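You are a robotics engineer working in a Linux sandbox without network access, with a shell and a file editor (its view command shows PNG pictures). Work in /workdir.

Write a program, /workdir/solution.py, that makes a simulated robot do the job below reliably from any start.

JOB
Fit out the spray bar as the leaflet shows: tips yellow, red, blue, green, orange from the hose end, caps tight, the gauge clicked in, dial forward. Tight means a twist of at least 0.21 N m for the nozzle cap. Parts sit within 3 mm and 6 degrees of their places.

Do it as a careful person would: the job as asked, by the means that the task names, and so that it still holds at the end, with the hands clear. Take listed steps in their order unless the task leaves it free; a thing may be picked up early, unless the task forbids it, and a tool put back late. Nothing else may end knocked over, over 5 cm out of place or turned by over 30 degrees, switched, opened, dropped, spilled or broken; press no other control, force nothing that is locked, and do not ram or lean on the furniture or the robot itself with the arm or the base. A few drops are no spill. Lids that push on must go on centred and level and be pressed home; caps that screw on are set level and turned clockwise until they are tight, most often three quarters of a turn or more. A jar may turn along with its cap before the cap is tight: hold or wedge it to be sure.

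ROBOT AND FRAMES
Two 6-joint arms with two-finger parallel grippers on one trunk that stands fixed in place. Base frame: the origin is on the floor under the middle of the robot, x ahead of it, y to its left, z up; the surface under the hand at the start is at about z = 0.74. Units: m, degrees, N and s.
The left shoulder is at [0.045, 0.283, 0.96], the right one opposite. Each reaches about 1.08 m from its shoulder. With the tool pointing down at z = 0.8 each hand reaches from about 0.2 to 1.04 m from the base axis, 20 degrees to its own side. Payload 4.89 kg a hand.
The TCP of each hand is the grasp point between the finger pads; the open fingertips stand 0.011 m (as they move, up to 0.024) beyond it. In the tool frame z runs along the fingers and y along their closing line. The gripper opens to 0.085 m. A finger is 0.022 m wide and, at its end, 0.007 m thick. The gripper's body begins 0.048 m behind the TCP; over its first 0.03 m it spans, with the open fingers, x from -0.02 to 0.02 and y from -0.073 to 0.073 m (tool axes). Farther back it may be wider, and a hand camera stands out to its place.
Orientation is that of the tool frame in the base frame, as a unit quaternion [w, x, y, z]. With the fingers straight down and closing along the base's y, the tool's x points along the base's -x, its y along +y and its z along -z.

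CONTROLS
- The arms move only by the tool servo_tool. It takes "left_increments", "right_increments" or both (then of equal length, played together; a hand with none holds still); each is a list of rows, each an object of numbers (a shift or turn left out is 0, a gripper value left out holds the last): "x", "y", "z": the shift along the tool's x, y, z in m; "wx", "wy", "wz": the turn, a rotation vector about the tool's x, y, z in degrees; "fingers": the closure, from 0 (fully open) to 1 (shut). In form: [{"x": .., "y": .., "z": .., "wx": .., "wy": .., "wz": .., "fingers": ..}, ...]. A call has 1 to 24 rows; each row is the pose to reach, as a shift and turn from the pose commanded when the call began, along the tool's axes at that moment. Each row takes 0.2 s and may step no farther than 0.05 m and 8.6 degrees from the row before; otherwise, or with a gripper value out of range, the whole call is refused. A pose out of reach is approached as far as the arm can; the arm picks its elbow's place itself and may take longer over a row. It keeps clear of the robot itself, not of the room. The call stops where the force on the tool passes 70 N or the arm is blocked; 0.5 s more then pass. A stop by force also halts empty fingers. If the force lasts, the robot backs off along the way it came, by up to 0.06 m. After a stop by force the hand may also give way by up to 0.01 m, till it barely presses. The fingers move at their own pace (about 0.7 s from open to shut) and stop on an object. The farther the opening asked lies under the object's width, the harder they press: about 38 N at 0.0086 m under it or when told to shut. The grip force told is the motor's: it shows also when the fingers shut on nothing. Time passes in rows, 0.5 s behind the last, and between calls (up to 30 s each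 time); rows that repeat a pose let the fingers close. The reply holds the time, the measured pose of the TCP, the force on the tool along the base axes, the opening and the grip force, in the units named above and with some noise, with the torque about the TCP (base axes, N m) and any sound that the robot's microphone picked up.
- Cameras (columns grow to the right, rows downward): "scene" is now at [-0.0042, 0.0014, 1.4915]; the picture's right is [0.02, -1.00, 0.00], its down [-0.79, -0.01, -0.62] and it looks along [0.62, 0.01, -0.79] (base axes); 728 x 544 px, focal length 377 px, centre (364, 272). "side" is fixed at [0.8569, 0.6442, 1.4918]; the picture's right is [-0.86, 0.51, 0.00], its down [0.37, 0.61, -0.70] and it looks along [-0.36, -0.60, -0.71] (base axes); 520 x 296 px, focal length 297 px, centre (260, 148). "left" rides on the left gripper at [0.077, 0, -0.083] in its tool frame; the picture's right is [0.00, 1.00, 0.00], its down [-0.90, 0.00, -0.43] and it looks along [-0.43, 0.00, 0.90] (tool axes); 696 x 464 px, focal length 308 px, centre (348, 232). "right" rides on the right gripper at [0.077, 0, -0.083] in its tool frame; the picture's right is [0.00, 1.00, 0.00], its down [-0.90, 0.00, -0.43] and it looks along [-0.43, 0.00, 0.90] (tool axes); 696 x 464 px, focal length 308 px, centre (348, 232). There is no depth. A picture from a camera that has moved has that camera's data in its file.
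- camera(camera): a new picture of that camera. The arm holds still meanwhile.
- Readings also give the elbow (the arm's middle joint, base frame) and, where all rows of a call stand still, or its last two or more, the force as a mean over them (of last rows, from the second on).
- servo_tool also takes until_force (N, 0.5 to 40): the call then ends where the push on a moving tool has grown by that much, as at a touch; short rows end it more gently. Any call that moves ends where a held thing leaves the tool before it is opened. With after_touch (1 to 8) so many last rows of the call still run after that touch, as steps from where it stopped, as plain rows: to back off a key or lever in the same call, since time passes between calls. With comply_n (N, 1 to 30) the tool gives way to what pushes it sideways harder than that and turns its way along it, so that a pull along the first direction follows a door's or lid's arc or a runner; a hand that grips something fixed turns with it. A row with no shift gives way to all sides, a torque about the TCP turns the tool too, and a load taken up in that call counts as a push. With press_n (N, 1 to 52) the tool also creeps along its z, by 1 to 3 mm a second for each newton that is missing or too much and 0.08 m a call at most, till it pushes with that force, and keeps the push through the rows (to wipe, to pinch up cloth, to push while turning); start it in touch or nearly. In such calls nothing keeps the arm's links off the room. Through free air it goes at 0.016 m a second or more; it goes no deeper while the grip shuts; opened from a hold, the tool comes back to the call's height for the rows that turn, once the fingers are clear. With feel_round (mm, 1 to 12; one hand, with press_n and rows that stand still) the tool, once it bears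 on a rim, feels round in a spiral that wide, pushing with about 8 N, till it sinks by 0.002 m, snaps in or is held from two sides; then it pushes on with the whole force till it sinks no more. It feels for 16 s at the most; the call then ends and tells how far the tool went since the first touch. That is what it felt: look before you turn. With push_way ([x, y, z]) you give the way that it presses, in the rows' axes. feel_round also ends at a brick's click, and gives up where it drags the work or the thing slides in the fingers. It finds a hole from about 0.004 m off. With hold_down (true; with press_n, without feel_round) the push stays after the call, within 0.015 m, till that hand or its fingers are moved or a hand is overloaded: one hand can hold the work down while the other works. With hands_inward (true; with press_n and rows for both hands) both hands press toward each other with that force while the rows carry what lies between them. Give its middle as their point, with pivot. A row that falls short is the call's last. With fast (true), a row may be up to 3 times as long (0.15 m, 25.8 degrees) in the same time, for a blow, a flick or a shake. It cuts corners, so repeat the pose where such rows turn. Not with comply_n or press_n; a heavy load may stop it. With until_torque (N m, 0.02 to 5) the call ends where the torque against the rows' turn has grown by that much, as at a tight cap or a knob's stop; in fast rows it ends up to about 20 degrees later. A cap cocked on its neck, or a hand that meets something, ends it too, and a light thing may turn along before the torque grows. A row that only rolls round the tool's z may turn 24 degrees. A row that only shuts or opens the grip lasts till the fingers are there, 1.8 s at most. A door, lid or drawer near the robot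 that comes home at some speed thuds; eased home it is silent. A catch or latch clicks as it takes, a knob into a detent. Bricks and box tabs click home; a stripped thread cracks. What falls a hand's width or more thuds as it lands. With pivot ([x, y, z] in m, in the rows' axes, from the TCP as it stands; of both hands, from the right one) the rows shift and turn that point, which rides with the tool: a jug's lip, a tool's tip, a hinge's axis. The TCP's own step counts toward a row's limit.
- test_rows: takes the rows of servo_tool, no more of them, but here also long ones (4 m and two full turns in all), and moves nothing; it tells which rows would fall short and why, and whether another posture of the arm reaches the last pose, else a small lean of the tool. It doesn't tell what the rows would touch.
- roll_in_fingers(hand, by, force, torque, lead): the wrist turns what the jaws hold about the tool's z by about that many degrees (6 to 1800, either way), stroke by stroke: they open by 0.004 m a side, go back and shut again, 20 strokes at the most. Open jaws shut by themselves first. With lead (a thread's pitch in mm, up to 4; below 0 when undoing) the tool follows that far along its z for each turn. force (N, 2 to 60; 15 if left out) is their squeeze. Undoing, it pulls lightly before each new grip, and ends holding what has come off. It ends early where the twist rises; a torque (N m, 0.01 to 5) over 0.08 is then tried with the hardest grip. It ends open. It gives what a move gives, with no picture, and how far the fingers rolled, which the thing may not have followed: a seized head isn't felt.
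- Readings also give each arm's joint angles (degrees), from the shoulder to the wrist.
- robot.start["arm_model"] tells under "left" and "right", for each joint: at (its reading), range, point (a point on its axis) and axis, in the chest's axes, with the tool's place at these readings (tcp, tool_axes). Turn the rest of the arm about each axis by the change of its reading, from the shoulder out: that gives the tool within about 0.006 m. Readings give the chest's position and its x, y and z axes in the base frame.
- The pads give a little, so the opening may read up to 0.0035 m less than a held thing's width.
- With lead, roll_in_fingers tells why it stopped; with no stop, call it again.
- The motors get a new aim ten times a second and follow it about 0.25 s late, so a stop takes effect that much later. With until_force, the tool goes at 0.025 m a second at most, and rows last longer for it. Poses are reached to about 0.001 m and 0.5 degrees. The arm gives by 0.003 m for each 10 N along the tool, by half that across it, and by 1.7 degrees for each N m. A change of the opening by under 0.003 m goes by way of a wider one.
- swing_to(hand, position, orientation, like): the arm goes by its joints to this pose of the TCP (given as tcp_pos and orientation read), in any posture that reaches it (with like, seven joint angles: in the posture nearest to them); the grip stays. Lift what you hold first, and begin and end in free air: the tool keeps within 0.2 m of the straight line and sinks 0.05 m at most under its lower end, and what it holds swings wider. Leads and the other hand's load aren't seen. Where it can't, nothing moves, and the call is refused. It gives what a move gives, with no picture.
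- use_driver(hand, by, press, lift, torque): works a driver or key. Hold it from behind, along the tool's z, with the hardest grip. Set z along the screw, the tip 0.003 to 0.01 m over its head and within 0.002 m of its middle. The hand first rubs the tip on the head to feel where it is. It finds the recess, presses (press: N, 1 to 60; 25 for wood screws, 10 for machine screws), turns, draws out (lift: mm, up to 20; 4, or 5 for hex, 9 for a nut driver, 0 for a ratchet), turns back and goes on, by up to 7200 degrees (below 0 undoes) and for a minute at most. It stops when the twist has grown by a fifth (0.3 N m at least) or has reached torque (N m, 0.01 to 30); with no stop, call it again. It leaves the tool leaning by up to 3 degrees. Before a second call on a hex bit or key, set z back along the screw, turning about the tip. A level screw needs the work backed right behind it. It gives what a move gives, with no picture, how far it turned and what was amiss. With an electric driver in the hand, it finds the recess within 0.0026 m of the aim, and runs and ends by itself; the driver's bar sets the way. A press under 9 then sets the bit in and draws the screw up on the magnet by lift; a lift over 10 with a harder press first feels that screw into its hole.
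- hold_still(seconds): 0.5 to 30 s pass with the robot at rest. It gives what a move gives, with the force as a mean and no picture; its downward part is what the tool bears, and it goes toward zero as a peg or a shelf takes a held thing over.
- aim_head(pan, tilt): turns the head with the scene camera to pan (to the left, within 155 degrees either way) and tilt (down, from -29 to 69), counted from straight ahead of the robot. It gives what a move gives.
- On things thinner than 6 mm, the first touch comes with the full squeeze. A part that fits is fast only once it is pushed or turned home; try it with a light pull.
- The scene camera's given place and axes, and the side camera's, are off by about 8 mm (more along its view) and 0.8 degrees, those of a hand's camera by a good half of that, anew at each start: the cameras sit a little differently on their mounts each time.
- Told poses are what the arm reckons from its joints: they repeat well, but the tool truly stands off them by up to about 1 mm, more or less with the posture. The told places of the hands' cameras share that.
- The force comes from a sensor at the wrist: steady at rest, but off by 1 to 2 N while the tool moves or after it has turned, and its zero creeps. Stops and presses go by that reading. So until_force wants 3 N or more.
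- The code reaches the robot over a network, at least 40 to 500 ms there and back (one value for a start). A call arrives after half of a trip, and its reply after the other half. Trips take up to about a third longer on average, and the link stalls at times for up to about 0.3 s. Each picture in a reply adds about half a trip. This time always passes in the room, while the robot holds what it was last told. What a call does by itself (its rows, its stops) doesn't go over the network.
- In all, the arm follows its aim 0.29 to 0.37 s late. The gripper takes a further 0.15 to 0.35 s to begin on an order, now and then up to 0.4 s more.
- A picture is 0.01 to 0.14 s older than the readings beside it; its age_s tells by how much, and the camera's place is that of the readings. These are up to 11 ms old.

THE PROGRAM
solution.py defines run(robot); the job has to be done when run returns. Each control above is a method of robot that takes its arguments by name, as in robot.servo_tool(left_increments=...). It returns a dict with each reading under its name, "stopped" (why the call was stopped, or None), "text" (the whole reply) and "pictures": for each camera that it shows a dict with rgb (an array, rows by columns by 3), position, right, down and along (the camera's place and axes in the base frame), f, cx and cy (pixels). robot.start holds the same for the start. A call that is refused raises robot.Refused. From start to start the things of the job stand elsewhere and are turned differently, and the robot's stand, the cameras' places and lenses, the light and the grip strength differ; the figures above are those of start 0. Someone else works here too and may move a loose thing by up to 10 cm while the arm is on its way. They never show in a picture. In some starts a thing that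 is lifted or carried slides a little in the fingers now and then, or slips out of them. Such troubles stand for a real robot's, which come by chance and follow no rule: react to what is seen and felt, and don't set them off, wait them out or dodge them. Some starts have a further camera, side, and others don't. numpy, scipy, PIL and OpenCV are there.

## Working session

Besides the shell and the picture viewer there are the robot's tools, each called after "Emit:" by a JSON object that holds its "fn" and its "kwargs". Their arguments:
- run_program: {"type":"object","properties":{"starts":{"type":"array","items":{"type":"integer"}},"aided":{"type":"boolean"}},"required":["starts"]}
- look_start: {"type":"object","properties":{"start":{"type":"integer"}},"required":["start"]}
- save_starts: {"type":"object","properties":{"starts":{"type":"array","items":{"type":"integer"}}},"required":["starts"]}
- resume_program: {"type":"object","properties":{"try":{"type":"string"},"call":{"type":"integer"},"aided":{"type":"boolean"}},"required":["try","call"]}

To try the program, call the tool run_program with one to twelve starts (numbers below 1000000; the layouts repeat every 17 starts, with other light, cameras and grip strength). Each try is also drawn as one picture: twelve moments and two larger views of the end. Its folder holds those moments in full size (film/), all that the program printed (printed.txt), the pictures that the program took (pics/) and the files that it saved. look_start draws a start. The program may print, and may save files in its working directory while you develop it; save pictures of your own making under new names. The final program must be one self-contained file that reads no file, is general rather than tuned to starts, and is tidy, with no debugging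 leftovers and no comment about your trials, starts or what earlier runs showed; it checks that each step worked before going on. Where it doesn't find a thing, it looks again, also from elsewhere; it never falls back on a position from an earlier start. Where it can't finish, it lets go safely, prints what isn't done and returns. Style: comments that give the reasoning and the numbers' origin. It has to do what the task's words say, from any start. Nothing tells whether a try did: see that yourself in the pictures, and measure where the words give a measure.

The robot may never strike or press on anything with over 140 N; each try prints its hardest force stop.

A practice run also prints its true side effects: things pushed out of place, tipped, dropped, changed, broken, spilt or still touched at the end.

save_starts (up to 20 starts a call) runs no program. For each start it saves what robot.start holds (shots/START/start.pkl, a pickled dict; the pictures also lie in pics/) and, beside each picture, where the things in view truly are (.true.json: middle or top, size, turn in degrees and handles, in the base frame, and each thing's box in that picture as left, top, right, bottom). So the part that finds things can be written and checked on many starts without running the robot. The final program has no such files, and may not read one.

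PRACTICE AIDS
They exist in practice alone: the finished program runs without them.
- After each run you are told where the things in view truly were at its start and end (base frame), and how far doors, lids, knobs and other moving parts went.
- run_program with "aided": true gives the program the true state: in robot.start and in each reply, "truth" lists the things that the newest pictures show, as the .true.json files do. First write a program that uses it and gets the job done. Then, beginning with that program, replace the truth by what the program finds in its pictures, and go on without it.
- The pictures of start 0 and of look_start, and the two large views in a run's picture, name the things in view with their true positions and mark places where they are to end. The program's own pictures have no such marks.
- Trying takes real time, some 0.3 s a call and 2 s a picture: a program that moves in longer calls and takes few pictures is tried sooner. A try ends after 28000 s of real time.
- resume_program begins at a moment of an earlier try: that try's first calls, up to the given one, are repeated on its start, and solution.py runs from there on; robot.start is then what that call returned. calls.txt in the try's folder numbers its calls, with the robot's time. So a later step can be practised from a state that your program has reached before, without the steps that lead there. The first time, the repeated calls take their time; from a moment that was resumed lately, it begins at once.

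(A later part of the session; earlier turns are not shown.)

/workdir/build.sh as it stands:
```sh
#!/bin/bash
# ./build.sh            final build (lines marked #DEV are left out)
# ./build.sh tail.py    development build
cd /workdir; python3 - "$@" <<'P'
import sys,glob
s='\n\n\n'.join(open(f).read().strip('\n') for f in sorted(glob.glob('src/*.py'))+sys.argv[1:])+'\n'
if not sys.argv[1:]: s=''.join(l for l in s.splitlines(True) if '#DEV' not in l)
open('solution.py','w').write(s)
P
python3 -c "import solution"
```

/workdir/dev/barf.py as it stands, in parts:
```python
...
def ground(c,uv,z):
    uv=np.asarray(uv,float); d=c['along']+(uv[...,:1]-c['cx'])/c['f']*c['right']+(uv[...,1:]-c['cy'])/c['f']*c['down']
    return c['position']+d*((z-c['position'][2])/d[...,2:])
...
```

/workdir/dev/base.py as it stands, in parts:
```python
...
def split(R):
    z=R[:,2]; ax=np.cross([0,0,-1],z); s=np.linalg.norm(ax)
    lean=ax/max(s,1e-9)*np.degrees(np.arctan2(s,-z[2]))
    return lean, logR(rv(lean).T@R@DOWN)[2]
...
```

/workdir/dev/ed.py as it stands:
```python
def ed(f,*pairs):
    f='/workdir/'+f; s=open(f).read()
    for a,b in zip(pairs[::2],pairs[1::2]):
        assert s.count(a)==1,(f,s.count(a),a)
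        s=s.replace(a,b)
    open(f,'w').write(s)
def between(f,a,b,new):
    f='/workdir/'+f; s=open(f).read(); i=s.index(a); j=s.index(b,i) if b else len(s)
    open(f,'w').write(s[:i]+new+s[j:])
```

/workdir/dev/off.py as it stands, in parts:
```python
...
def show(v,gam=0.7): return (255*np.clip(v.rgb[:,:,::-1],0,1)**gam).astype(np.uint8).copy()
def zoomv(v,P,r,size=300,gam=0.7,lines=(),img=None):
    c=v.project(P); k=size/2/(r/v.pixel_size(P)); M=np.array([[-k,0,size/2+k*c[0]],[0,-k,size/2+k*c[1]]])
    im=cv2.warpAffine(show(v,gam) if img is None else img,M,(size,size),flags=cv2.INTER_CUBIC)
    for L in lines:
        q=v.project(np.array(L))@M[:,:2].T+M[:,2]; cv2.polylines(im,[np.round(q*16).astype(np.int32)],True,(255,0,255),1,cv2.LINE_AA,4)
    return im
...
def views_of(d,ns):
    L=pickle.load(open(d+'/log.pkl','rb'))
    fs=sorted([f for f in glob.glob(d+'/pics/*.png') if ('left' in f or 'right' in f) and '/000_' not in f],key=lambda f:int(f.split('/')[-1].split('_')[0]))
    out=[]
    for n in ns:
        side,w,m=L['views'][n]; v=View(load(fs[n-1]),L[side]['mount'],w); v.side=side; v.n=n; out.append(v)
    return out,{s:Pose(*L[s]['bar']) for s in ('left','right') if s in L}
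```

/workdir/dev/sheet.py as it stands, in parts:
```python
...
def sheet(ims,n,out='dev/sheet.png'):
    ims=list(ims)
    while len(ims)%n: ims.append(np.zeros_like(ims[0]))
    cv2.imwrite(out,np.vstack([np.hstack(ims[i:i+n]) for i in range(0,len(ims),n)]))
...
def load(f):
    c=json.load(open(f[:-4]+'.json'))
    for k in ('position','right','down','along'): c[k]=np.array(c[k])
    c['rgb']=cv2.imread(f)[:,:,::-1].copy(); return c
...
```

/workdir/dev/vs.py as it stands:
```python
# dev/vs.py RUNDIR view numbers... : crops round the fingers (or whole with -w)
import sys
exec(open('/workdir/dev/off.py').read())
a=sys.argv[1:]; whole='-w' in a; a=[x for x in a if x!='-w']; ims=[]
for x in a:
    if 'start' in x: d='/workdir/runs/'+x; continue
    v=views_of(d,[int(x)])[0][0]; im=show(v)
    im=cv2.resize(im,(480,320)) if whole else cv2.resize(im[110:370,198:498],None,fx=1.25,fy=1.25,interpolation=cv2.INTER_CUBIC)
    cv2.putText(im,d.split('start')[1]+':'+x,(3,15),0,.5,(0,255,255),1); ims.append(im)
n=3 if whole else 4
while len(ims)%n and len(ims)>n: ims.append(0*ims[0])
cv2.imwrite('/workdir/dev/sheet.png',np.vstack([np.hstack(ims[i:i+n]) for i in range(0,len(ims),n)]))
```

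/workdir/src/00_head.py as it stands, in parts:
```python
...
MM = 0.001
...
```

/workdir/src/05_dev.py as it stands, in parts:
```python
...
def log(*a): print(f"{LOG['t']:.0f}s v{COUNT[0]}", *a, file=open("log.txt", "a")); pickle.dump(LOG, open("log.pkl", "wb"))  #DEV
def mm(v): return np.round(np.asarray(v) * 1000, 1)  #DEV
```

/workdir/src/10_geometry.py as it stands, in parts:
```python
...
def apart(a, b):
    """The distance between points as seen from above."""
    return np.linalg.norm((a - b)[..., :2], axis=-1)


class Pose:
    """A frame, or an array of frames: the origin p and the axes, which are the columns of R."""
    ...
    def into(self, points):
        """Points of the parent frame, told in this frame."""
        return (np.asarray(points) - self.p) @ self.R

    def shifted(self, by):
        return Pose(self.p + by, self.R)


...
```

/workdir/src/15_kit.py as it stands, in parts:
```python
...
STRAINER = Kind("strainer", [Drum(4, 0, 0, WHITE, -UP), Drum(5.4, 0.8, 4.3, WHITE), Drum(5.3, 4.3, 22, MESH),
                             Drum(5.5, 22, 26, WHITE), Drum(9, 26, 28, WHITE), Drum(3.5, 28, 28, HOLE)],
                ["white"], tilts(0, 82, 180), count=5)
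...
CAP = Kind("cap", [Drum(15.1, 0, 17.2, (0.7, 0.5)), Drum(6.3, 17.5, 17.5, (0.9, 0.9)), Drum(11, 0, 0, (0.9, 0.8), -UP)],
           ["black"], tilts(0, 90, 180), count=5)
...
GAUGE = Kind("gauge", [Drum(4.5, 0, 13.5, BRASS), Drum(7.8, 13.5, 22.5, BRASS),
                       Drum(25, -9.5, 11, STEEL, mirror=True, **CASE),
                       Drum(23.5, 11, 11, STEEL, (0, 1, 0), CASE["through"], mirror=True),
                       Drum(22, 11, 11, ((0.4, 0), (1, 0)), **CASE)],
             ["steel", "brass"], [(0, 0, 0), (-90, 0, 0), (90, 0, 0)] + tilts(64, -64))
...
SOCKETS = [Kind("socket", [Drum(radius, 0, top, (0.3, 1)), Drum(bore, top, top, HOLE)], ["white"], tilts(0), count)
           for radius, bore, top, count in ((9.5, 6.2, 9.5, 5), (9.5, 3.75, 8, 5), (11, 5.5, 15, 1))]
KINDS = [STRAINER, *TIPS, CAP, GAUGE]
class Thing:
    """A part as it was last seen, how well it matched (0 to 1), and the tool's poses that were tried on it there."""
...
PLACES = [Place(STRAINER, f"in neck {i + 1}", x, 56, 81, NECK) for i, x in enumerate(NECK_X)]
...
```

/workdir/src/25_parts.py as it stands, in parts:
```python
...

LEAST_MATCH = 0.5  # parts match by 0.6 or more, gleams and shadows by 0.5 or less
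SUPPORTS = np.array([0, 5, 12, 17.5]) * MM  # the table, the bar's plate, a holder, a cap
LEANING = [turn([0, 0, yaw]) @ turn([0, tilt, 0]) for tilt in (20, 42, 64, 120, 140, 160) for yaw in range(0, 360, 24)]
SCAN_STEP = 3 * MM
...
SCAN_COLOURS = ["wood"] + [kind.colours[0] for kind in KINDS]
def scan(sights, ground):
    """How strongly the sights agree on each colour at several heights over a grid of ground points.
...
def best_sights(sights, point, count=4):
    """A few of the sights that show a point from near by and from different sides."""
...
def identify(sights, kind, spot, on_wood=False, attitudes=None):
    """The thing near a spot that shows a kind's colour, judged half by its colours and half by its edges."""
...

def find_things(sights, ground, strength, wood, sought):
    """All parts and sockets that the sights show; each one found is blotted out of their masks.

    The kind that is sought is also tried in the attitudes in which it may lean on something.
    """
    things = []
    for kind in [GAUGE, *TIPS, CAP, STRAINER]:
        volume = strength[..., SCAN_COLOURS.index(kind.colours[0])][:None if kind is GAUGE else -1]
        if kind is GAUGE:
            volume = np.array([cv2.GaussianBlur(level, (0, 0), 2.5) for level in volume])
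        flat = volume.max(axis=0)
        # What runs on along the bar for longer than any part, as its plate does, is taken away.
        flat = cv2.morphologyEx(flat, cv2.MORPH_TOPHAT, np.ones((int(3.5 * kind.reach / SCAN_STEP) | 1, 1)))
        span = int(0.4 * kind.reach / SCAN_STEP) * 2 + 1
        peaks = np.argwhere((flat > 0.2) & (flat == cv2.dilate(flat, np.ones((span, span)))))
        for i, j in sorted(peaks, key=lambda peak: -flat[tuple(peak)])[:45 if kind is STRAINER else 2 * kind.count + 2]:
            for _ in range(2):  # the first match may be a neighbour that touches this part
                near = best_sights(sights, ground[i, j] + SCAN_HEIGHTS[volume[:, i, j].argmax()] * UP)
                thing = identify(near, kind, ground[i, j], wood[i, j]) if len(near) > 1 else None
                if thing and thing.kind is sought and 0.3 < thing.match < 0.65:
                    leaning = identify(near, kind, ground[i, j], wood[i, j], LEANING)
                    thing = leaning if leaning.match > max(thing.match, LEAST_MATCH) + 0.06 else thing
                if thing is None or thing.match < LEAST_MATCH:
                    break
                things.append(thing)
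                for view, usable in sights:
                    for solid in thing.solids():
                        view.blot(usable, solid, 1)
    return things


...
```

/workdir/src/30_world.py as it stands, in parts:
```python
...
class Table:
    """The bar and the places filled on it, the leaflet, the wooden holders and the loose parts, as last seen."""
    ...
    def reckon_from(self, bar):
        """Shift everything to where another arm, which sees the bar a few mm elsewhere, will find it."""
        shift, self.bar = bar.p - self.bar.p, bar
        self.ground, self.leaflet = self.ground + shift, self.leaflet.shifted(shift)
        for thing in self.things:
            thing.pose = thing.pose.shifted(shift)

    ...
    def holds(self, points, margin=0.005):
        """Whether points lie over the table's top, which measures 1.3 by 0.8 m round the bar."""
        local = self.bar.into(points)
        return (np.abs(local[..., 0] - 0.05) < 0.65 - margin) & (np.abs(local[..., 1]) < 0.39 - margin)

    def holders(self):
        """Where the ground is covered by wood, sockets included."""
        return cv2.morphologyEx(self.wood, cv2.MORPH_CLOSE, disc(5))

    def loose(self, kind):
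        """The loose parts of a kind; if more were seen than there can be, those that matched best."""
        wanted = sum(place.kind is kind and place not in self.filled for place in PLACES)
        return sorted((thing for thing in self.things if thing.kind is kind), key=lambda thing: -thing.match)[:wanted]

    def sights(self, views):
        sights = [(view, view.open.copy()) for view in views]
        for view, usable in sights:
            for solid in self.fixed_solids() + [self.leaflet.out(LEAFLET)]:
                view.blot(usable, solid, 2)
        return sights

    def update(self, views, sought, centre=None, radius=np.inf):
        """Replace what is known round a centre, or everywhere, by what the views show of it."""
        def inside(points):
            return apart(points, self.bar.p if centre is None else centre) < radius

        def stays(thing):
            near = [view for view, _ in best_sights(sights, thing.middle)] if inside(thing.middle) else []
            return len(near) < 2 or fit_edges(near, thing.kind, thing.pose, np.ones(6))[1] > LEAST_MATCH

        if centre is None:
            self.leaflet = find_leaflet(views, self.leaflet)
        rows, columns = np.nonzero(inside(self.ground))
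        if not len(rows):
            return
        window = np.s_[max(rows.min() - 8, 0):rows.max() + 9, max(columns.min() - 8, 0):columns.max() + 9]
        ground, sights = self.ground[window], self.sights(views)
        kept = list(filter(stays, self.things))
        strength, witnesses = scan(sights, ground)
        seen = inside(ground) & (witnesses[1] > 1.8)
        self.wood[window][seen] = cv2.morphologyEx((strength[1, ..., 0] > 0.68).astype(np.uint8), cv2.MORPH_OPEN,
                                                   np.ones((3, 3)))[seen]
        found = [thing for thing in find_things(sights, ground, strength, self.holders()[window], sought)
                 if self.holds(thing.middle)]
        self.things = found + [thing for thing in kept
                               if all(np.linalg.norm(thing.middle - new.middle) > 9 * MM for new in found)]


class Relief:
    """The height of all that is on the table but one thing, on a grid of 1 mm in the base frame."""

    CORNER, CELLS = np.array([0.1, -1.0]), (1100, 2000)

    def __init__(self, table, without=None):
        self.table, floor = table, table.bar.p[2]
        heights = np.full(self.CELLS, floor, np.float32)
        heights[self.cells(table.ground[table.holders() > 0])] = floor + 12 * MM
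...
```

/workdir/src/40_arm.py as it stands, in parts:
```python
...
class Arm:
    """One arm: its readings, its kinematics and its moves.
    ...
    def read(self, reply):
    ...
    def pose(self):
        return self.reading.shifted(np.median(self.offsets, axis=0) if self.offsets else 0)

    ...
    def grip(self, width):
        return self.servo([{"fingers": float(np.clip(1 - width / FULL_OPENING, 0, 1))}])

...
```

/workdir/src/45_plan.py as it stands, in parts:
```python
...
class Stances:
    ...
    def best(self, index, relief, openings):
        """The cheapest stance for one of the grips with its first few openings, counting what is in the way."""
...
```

View /workdir/runs/026_start35/film.png

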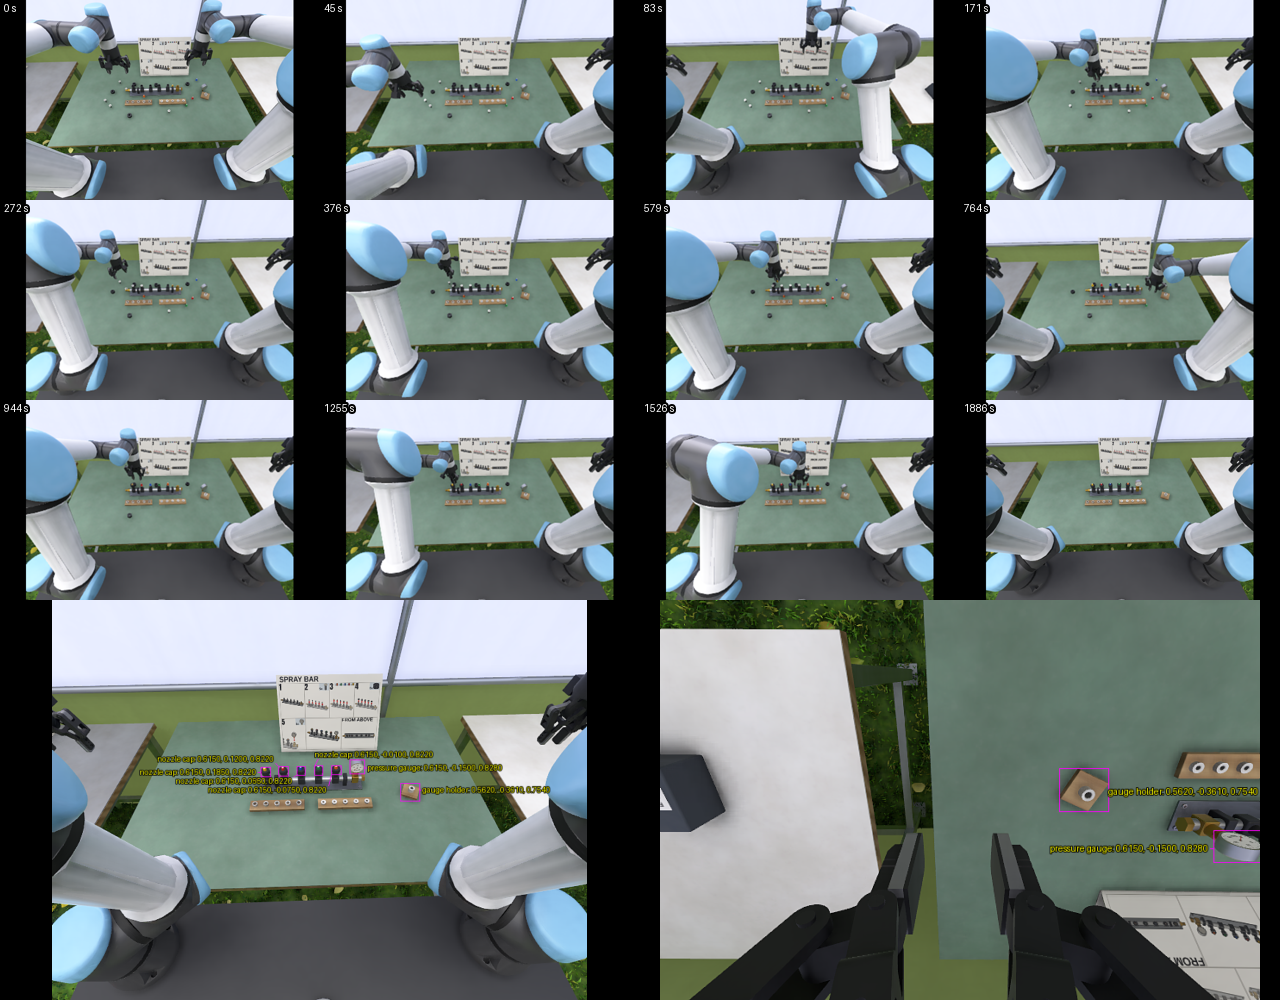

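```bash
cd /workdir; grep -B32 -A9 "would not go in" runs/026_start31/log.txt | grep -v "stopped in row" | sed 's/  */ /g' | cut -c1-110; grep -B5 -A3 "has slid" runs/026_start31/log.txt | sed 's/  */ /g' | cut -c1-110; grep "survey" runs/026_start35/log.txt | cut -c1-400; grep -A10 "== the gauge" runs/026_start35/log.txt | sed 's/  */ /g' | cut -c1-120; grep -A2 "== the cap" runs/026_start35/log.txt | grep inspect;  for d in runs/026*; do echo $d $(grep -c " insert " $d/log.txt); done
```

```text
364s v82 plan left c0.0 w12 o0 d5.5 take c0.0 lean0 op28 leave c0.0 lean0
377s v83 pregrasp [-0.1 -0.1 -0. ] 0.83
384s v83 gripped 11.5 [-0.1 0.1 0.2] [-0.2 0.1 0. ]
390s v85 home? the strainer in neck 1 0.79 [-0.2 0.4 0.2] 0
390s v85 landmark [0.4 0.2 0.1] 0.65
392s v86 held [ 1.2 0. -0. ] [ 0. -0. -0.] 0.63 11.5
395s v86 insert (0, 0) [0.1 0.2 2. ] [0.1 0.7 1.1]
397s v87 held [-0. -0. -0.] [ 0. -0. -0.] 0.61 11.5
402s v87 insert (1.7, 0) [-1.1 0.1 2. ] [-0.7 -0.2 0.4]
404s v88 held [ 0.1 -0. -0. ] [-0. 0. -0.] 0.66 11.5
408s v88 insert (-1.7, 0) [ 1.4 -1.1 6. ] [-0.1 -0.5 0.4]
410s v89 held [-0. -0. -0.] [-0.1 0. -0. ] 0.63 11.5
414s v89 insert (0.8, 1.4) [-0.9 1.1 2.2] [ 0. -0.4 -0.2]
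416s v90 held [ 0. -0. -0.] [ 0. -0. -0.] 0.66 11.5
419s v90 insert (-0.8, -1.4) [ 0.6 -1.9 5.9] [-0.2 0.3 0.5]
421s v91 held [ 0. -0. -0.] [-0. 0. -0.] 0.64 11.5
424s v91 insert (-0.8, 1.4) [1.4 0.9 6.1] [-0.5 -0.4 0.6]
426s v92 held [-0. -0. -0.] [-0. -0. -0.] 0.64 11.5
432s v92 insert (0.8, -1.4) [-0.5 -1.2 2. ] [ 0. -0.6 1. ]
434s v93 held [ 0.1 0. -0. ] [ 0.1 0. -0. ] 0.63 11.5
438s v93 insert (3.4, 0) [-3.7 1.1 6. ] [1.2 0.9 0.1]
440s v94 held [ 0.1 0. -0. ] [-0. 0. -0.] 0.61 11.5
444s v94 insert (-3.4, 0) [ 3. -0.5 5.9] [ 0.2 -0.8 0.7]
445s v94 SETBACK the yellow tip would not go in
457s v94 == the yellow tip on neck 1
468s v98 inspect 0.08 [ 1. -0.9 -2.3] at [451.6 25.2 751. ] tilt 0 0.85
468s v98 plan left c0.0 w12 o0 d5.5 take c0.0 lean0 op28 leave c0.0 lean0
475s v99 pregrasp [-0.2 0. -0. ] 0.83
482s v99 gripped 11.5 [-0.1 0.3 0.5] [ 0. 0.1 -0.1]
489s v101 home? the strainer in neck 1 0.78 [ 0.7 0.7 -0.5] 0
489s v101 landmark [ 0.6 -0.7 -0.2] 0.62
490s v102 held [-0.3 -0. 0. ] [-0. -0. 0.] 0.69 11.5
1176s v179 pregrasp [ 0.3 -0.2 -0. ] 0.79
1182s v179 gripped 30.4 [-0. -0.6 -0.2] [ 0.7 -0.1 0.5]
1189s v181 home? the green tip on neck 4 0.8 [ 0.4 0.1 -0.9] 0
1189s v181 landmark [-0.2 -0.4 -0.4] 0.8
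1191s v182 held [-3.7 -0. -0. ] [-0. -0.4 -0. ] 0.51 30.0
1191s v182 SETBACK the cap has slid in the fingers
1203s v182 . stopped in row 15 (right hand): the force on the tool change None [ 0.7699 -0.0529 0.7639] [1. 0.
1206s v182 == the cap on neck 4
1220s v186 inspect 0.08 [ 0.5 -0.1 3.3] at [770.7 -52.9 749. ] tilt 0 0.88
101s v28 survey [('gau', 0.84), ('yel', 0.84), ('red', 0.89), ('blu', 0.87), ('gre', 0.86), ('ora', 0.83), ('cap', 0.85), ('cap', 0.88), ('cap', 0.88), ('cap', 0.89), ('cap', 0.89), ('str', 0.88), ('str', 0.9), ('str', 0.89), ('str', 0.9), ('str', 0.87)]
1624s v193 survey [('gau', 0.83), ('cap', 0.9), ('gau', 0.54), ('gau', 0.51)]
1806s v203 == the gauge in the coupler
1824s v207 inspect 0.08 [ 0.1 -0.1 -0. ] at [ 615.6 -354.1 777.4] tilt 0 0.8
1824s v207 plan right c0.1 w22 o0 d10.0 take c0.0 lean0 op32 leave c0.1 lean0
1834s v208 pregrasp [-0.1 0.1 -0. ] 0.7
1846s v208 gripped 22.1 [-0. -0.3 -0.5] [0.3 0. 0. ]
1858s v210 landmark [ 0.2 -0.1 -0.1] 0.79
1861s v211 held [ 0.1 -0.1 0. ] [0.2 0.2 0. ] 0.66 22.1
1869s v211 . stopped in row 9 (right hand): the force on the tool changed snap [ 0.6154 -0.1498 0.8543] [-0.4 -3.4 -2. ]
1869s v211 insert (0, 0) [ 0.2 -0.7 0.1] [-0.4 -3.4 -2. ]
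1872s v211 . stopped in row 7 (right hand): the force on the tool changed None [ 0.6154 -0.1498 0.8543] [-0.6 -3.6 -0.3]
1872s v211 pull True [0. 0. 0.] [-0.6 -3.6 -0.3] ['snap']
899s v141    inspect 0.08 [-0.2  0.1 -0. ] at [624.9 356.4 748.6] tilt 0 0.91
1066s v151    inspect 0.08 [-0.5  0.   0. ] at [406.9 200.2 748.6] tilt 0 0.93
1233s v161    inspect 0.08 [-0.  -0.1 -0. ] at [697.9 194.3 748.6] tilt 0 0.91
1401s v171    inspect 0.08 [ 0.2 -0.3  0. ] at [685.3  13.7 748.7] tilt 0 0.91
1652s v197    inspect 0.08 [ 0.1  0.3 -0. ] at [ 687.5 -245.2  750.2] tilt 0 0.91
runs/026_start25 16
runs/026_start27 16
runs/026_start29 16
runs/026_start30 16
runs/026_start31 25
runs/026_start32 16
runs/026_start35 16
runs/026_start38 16
```

```bash
cd /workdir && cat > /tmp/g.py <<'E'
exec(open('/workdir/dev/off.py').read())
import re
d='runs/026_start35'
for rng in (range(21,29),range(178,194),range(204,208),range(209,214)):
    vs,bars=views_of(d,rng); S=best_sights([(v,v.open) for v in vs if v.side=='right'],np.array([.562,-.361,.76]))
    if len(S)>0: t=identify(S,SOCKETS[2],np.array([.562,-.361,bars['right'].p[2]])); print(len(S),mm(t.middle),t.match)
L=open(d+'/log.txt').read()
for m in re.finditer(r'v(\d+) +inspect (\S+) \[(.*?)\] at \[(.*?)\]',L):
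    n=int(m[1]); P=(np.array(m[4].split(),float)-np.array(m[3].split(),float))/1000
    if apart(P,np.array([.687,-.245,0]))<float(m[2])+.05:
        vs,bars=views_of(d,range(n-3,n+1)); T=Table(bars[vs[0].side]); T.leaflet=T.leaflet.shifted([0,0,0]); T.things=[Thing(CAP,Pose([.6875,-.2452,T.bar.p[2]]),.89)]
        T.update(vs,None,P,float(m[2])); print(n,m[2],mm(P),[(t.kind.name,mm(t.middle),round(float(t.match),2)) for t in T.things])
E
python3 /tmp/g.py; grep -n "holder" runs/026_start35/printed.txt | cut -c1-200; python3 dev/vs.py 026_start35 207 208 209 -w
```

```text
4 [ 561.4 -360.3  761. ] 0.8939051
3 [ 561.7 -360.6  761. ] 0.8925822
4 [ 561.9 -360.3  761. ] 0.8652411
91 0.08 [ 668.3 -119.9  750.9] [('gauge', array([617.9, -44.4, 775.9]), 0.51), ('yellow tip', array([ 668.2, -119.7,  750.9]), 0.86), ('cap', array([ 685.5, -236.8,  753.7]), 0.53), ('cap', array([ 687.5, -245.2,  748.6]), 0.89)]
111 0.08 [ 732.8 -329.3  752.4] [('blue tip', array([ 733.4, -329.7,  752.4]), 0.9), ('cap', array([ 688. , -245.1,  750.2]), 0.9)]
197 0.08 [ 687.4 -245.5  750.2] [('gauge', array([ 615.5, -354. ,  777.4]), 0.8), ('cap', array([ 687.5, -245.2,  750.2]), 0.91)]
```

View /workdir/dev/sheet.png

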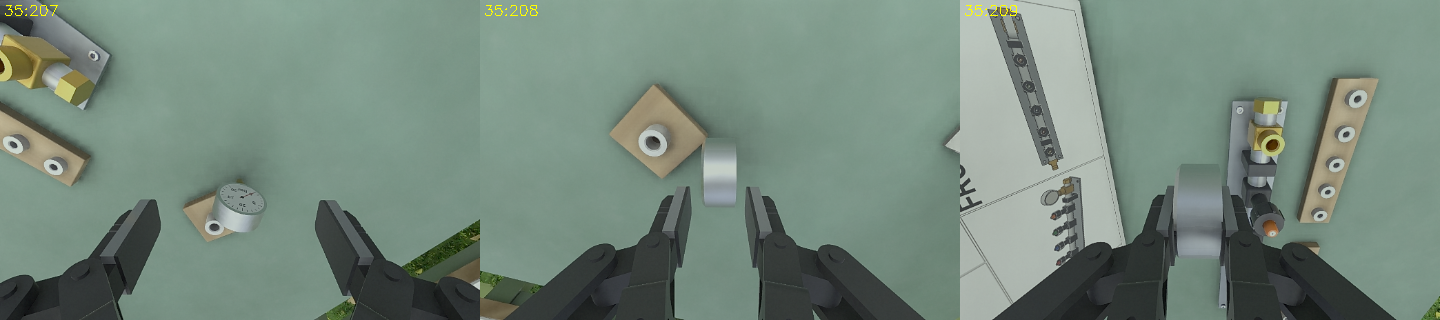

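```bash
cd /workdir && cat > dev/replay.py <<'E'
# replays the table's updates of runs and prints weak or surplus things: dev/replay.py RUNDIR...
import sys,re
from multiprocessing import Pool
exec(open('/workdir/dev/off.py').read())
cv2.setNumThreads(1)
def log(*a): pass
def one(d):
    out=[d]; T=None; last=0; seen=set()
    for l in open(d+'/log.txt'):
        m=re.match(r'\d+s v(\d+) +(.*)',l); n=int(m[1]); s=m[2]; upd=False
        if s.startswith('=='): place=[p for p in PLACES if p.name==s[3:]][0]; last=n
        elif s.startswith('survey'):
            vs,bars=views_of(d,range(last+1,n+1)); T=T or Table(bars[vs[-1].side]); T.reckon_from(bars[vs[-1].side]); T.update(vs,place.kind if last else None); upd=True
        elif s.startswith('inspect'):
            m=re.match(r'inspect (\S+) \[(.*?)\] at \[(.*?)\]',s); P=(np.array(m[3].split(),float)-np.array(m[2].split(),float))/1000
            vs,bars=views_of(d,range(n-3,n+1)); T.reckon_from(bars[vs[0].side])
            c=[t for t in T.things if t.kind is place.kind and apart(t.middle,P)<.004]
            if float(m[1])<.1 and c: T.things.remove(c[0])
            T.update(vs,place.kind,P,float(m[1])); upd=True; at=np.array(m[3].split(),float)/1000
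            if not [t for t in T.loose(place.kind) if apart(t.middle,at)<.002]: out.append(f'  v{n} NOT FOUND {place.kind.name} {mm(at)}')
        elif s.startswith('gripped'): T.things=[t for t in T.things if not(t.kind is place.kind and apart(t.middle,at)<.004)]
        elif s.startswith('home? '+place.name) and place not in T.filled: T.filled.append(place)
        if upd:
            for t in T.things:
                if t.kind not in SOCKETS and (t.match<.62 or t not in T.loose(t.kind)) and id(t) not in seen:
                    seen.add(id(t)); KEEP.append(t); out.append(f'  v{n} {t.kind.name} {t.match:.2f} {np.round(mm(T.bar.into(t.middle)))} {"loose" if t in T.loose(t.kind) else ""}')
            lack=[k.name for k in KINDS if len(T.loose(k))<sum(p.kind is k and p not in T.filled for p in PLACES)]
            if lack: out.append(f'  v{n} lacks {lack}')
    return out
KEEP=[]
with Pool(2) as p:
    for o in p.imap(one,sys.argv[1:]): print(' |'.join(o),flush=True)
E
nproc; time python3 dev/replay.py runs/026_start*
```

```text
2multiprocessing.pool.RemoteTraceback: 
"""
Traceback (most recent call last):
  File "/workdir/dev/replay.py", line 22, in one
    elif s.startswith('home? '+place.name) and place not in T.filled: T.filled.append(place)
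                               ^^^^^
UnboundLocalError: cannot access local variable 'place' where it is not associated with a value
"""

The above exception was the direct cause of the following exception:

Traceback (most recent call last):
  File "/workdir/dev/replay.py", line 32, in <module>
    for o in p.imap(one,sys.argv[1:]): print(' |'.join(o),flush=True)
             ~~~~~~^^^^^^^^^^^^^^^^^^
UnboundLocalError: cannot access local variable 'place' where it is not associated with a value

real	0m0.581s
user	0m0.651s
sys	0m0.117s
```

```bash
cd /workdir && sed -i 's/out=\[d\]; T=None;/out=[d]; place=PLACES[0]; T=None;/' dev/replay.py; time timeout 570 python3 dev/replay.py runs/026_start*
```

```text
runs/026_start25 |  v62 cap 0.52 [-182.   24.   29.] 
runs/026_start27 |  v28 lacks ['cap'] |  v32 lacks ['cap'] |  v42 lacks ['cap'] |  v176 strainer 0.65 [ 239. -102.   26.] 
runs/026_start29 |  v28 strainer 0.62 [-221. -150.   32.] 
runs/026_start30 |  v32 cap 0.50 [-259.  -65.   21.]  |  v82 cap 0.54 [ 345. -162.   14.] loose |  v102 gauge 0.59 [207. 130.  36.] loose
runs/026_start31
runs/026_start32 |  v28 lacks ['cap'] |  v91 strainer 0.51 [224. -19.  36.]  |  v151 gauge 0.52 [-107.   22.   48.]  |  v151 gauge 0.54 [-148.   22.   36.]  |  v181 cap 0.56 [237.   8.  15.] 
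runs/026_start35 |  v91 gauge 0.51 [100.   4.  36.]  |  v91 cap 0.54 [292.  71.  14.]  |  v131 cap 0.51 [-124.   57.   29.]  |  v171 gauge 0.54 [-24.  -0.  36.] 
runs/026_start38 |  v42 cap 0.60 [-51. 112.   9.] loose |  v87 orange tip 0.52 [166.  62.  11.] loose
real	6m47.104s
user	12m48.251s
sys	0m2.771s
```

```bash
cd /workdir && cat > /tmp/g.py <<'E'
exec(open('/workdir/dev/off.py').read())
ims=[]
for d,caps in (('runs/026_start27',[(0.619,0.088),(0.492,-0.152),(0.46,-0.049),(0.819,-0.615),(0.573,-0.601)]),('runs/026_start32',[(0.607,0.295),(0.583,0.393),(0.776,0.209),(0.402,-0.098),(0.678,-0.272)])):
    vs,bars=views_of(d,range(1,29)); T=Table(bars['right']); T.update(vs,None)
    S=T.sights(vs); st,w=scan(S,T.ground); flat0=st[:-1,...,SCAN_COLOURS.index('black')].max(0)
    flat = cv2.morphologyEx(flat0, cv2.MORPH_TOPHAT, np.ones((int(3.5 * CAP.reach / SCAN_STEP) | 1, 1)))
    span = int(0.4 * CAP.reach / SCAN_STEP) * 2 + 1
    peaks = np.argwhere((flat > 0.2) & (flat == cv2.dilate(flat, np.ones((span, span)))))
    print([(tuple(np.round(T.ground[i,j,:2],2).tolist()),round(float(flat[i,j]),2)) for i,j in sorted(peaks,key=lambda p:-flat[tuple(p)])][:22])
    for c in caps:
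        P=np.r_[c,.75]
        if not any(apart(t.middle,P)<.01 for t in T.loose(CAP)):
            B=best_sights(S,P); print(d,c,identify(B,CAP,np.r_[c,T.bar.p[2]]).match)
            for v,u in B: ims.append(zoomv(v,P,0.05,200,img=(show(v)*(0.5+0.5*u[...,None])).astype(np.uint8)))
    ims.append(cv2.resize(cv2.cvtColor((255*flat).astype(np.uint8),cv2.COLOR_GRAY2BGR),(200,200),interpolation=cv2.INTER_AREA))
sheet(ims,5)
E
python3 /tmp/g.py
```

```text
[((0.46, -0.05), 0.75), ((0.49, -0.15), 0.72), ((0.83, -0.62), 0.64), ((0.67, -0.22), 0.54), ((0.57, -0.6), 0.52), ((0.67, -0.29), 0.52), ((0.67, -0.08), 0.52), ((0.67, 0.34), 0.49), ((0.58, -0.59), 0.49), ((0.67, -0.35), 0.48), ((0.66, -0.36), 0.48), ((0.76, -0.13), 0.48), ((0.57, 0.35), 0.47), ((0.66, -0.13), 0.47), ((0.31, -0.22), 0.47), ((0.67, -0.2), 0.46), ((0.66, -0.16), 0.45), ((0.48, -0.37), 0.43), ((0.7, 0.35), 0.43), ((0.62, 0.09), 0.42), ((0.74, -0.06), 0.42), ((0.61, 0.08), 0.41)]
runs/026_start27 (0.619, 0.088) 0.8991355
[((0.41, -0.09), 0.72), ((0.4, -0.1), 0.71), ((0.78, 0.21), 0.59), ((0.68, -0.27), 0.54), ((0.66, 0.22), 0.54), ((0.68, -0.26), 0.52), ((0.61, 0.3), 0.51), ((0.66, -0.06), 0.51), ((0.67, 0.02), 0.51), ((0.66, 0.01), 0.51), ((0.66, -0.05), 0.5), ((0.66, 0.1), 0.49), ((0.66, 0.08), 0.49), ((0.58, 0.39), 0.48), ((0.79, -0.01), 0.47), ((0.66, 0.17), 0.44), ((0.66, -0.17), 0.44), ((0.51, -0.09), 0.43), ((0.66, -0.03), 0.43), ((0.75, -0.01), 0.42), ((0.68, 0.22), 0.42), ((0.59, 0.38), 0.42)]
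runs/026_start32 (0.583, 0.393) 0.8669224
```

View /workdir/dev/sheet.png

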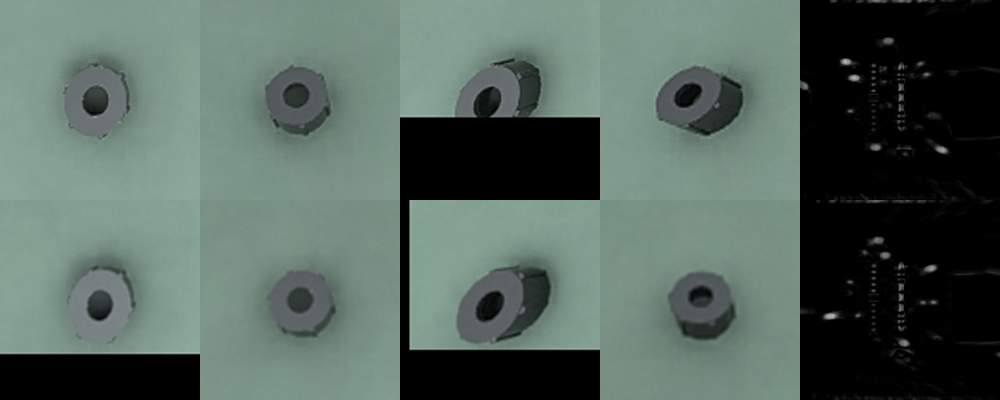

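```bash
cd /workdir && cat > /tmp/e.py <<'E'
exec(open('/workdir/dev/ed.py').read())
ed('src/25_parts.py',
"""LEAST_MATCH = 0.5  # parts match by 0.6 or more, gleams and shadows by 0.5 or less
""","""LEAST_MATCH, SURE_MATCH = 0.5, 0.66  # parts mostly match by more than the latter, gleams and shadows by less
""",
"""[:45 if kind is STRAINER else 2 * kind.count + 2]:""","""[:(9 * kind.count - 4) * (1 + (kind is sought))]:""",
"""def find_things(sights, ground, strength, wood, sought):
    \"\"\"All parts and sockets that the sights show; each one found is blotted out of their masks.

    The kind that is sought is also tried in the attitudes in which it may lean on something.
""","""def find_things(sights, ground, strength, wood, missing, sought):
    \"\"\"All parts and sockets that the sights show; each one found is blotted out of their masks.

    A weak match counts only for the kinds that are missing. The kind that is sought is also tried in the
    attitudes in which it may lean on something.
""",
"""                if thing is None or thing.match < LEAST_MATCH:
                    break
""","""                if thing is None or thing.match < LEAST_MATCH:
                    break
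                better = sum(other.kind is kind and other.match > thing.match for other in things)
                if thing.kind is kind and thing.match < SURE_MATCH and better >= missing[kind]:
                    break
""")
between('src/30_world.py','    def loose','    def sights','''    def wanted(self, kind):
        return sum(place.kind is kind and place not in self.filled for place in PLACES)

    def loose(self, kind):
        """The loose parts of a kind; if more were seen than there can be, those that matched best."""
        things = [thing for thing in self.things if thing.kind is kind]
        return sorted(things, key=lambda thing: -thing.match)[:self.wanted(kind)]

''')
between('src/30_world.py','        found = [thing for thing in find_things','class Relief','''        missing = {kind: self.wanted(kind) - sum(thing.kind is kind and not inside(thing.middle) for thing in kept)
                   for kind in KINDS}
        found = [thing for thing in find_things(sights, ground, strength, self.holders()[window], missing, sought)
                 if self.holds(thing.middle)]
        # A thing that is seen again takes the place of the old one, unless it is now seen much less well.
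        self.things = []
        for thing in sorted(found + kept, key=lambda thing: 0.15 * (thing in kept) - thing.match):
            if all(np.linalg.norm(thing.middle - other.middle) > 9 * MM for other in self.things):
                self.things.append(thing)
        self.things = [thing for thing in self.things
                       if thing.kind in SOCKETS or thing.match > SURE_MATCH or thing in self.loose(thing.kind)]


''')
E
python3 /tmp/e.py; ./build.sh dev/none.py; time timeout 570 python3 dev/replay.py runs/026_start{27,30,32,35,38} runs/025_start2
```

```text
runs/026_start27
runs/026_start30
runs/026_start32
runs/026_start35
runs/026_start38
runs/025_start2
real	5m36.821s
user	10m48.514s
sys	0m2.489s
```

```bash
cd /workdir && cat > dev/droptest.py <<'E'
_take, _follow, _run, DROP = take, Arm.follow, run, {"in": -1, "n": 0}
def take(plan, thing, table):
    _take(plan, thing, table)
    rng = DROP["rng"]
    DROP["in"] = int(rng.integers(2, 7)) if rng.random() < (0.7 if thing.kind is GAUGE and not DROP.get("g") else 0.3) else -1
    DROP["g"] = thing.kind is GAUGE
def follow(self, poses, **options):
    if self.load and not options:
        DROP["in"] -= 1
        if DROP["in"] == 0:
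            _follow(self, poses[:int(DROP["rng"].integers(1, len(poses.p) + 1))])
            log("DROP", self.load.kind.name, mm(self.pose.p), mm(self.bar.into(self.pose.p)))
            self.grip(self.width + 0.006); return self.grip(0)
    return _follow(self, poses, **options)
Arm.follow = follow
def tighten(*a): pass
LIMIT = 2300
def run(robot):
    DROP["rng"] = np.random.default_rng(int(np.asarray(robot.start["pictures"]["scene"]["rgb"]).sum()))
    _run(robot)
E
./build.sh dev/droptest.py
```

```text
(no output)
```

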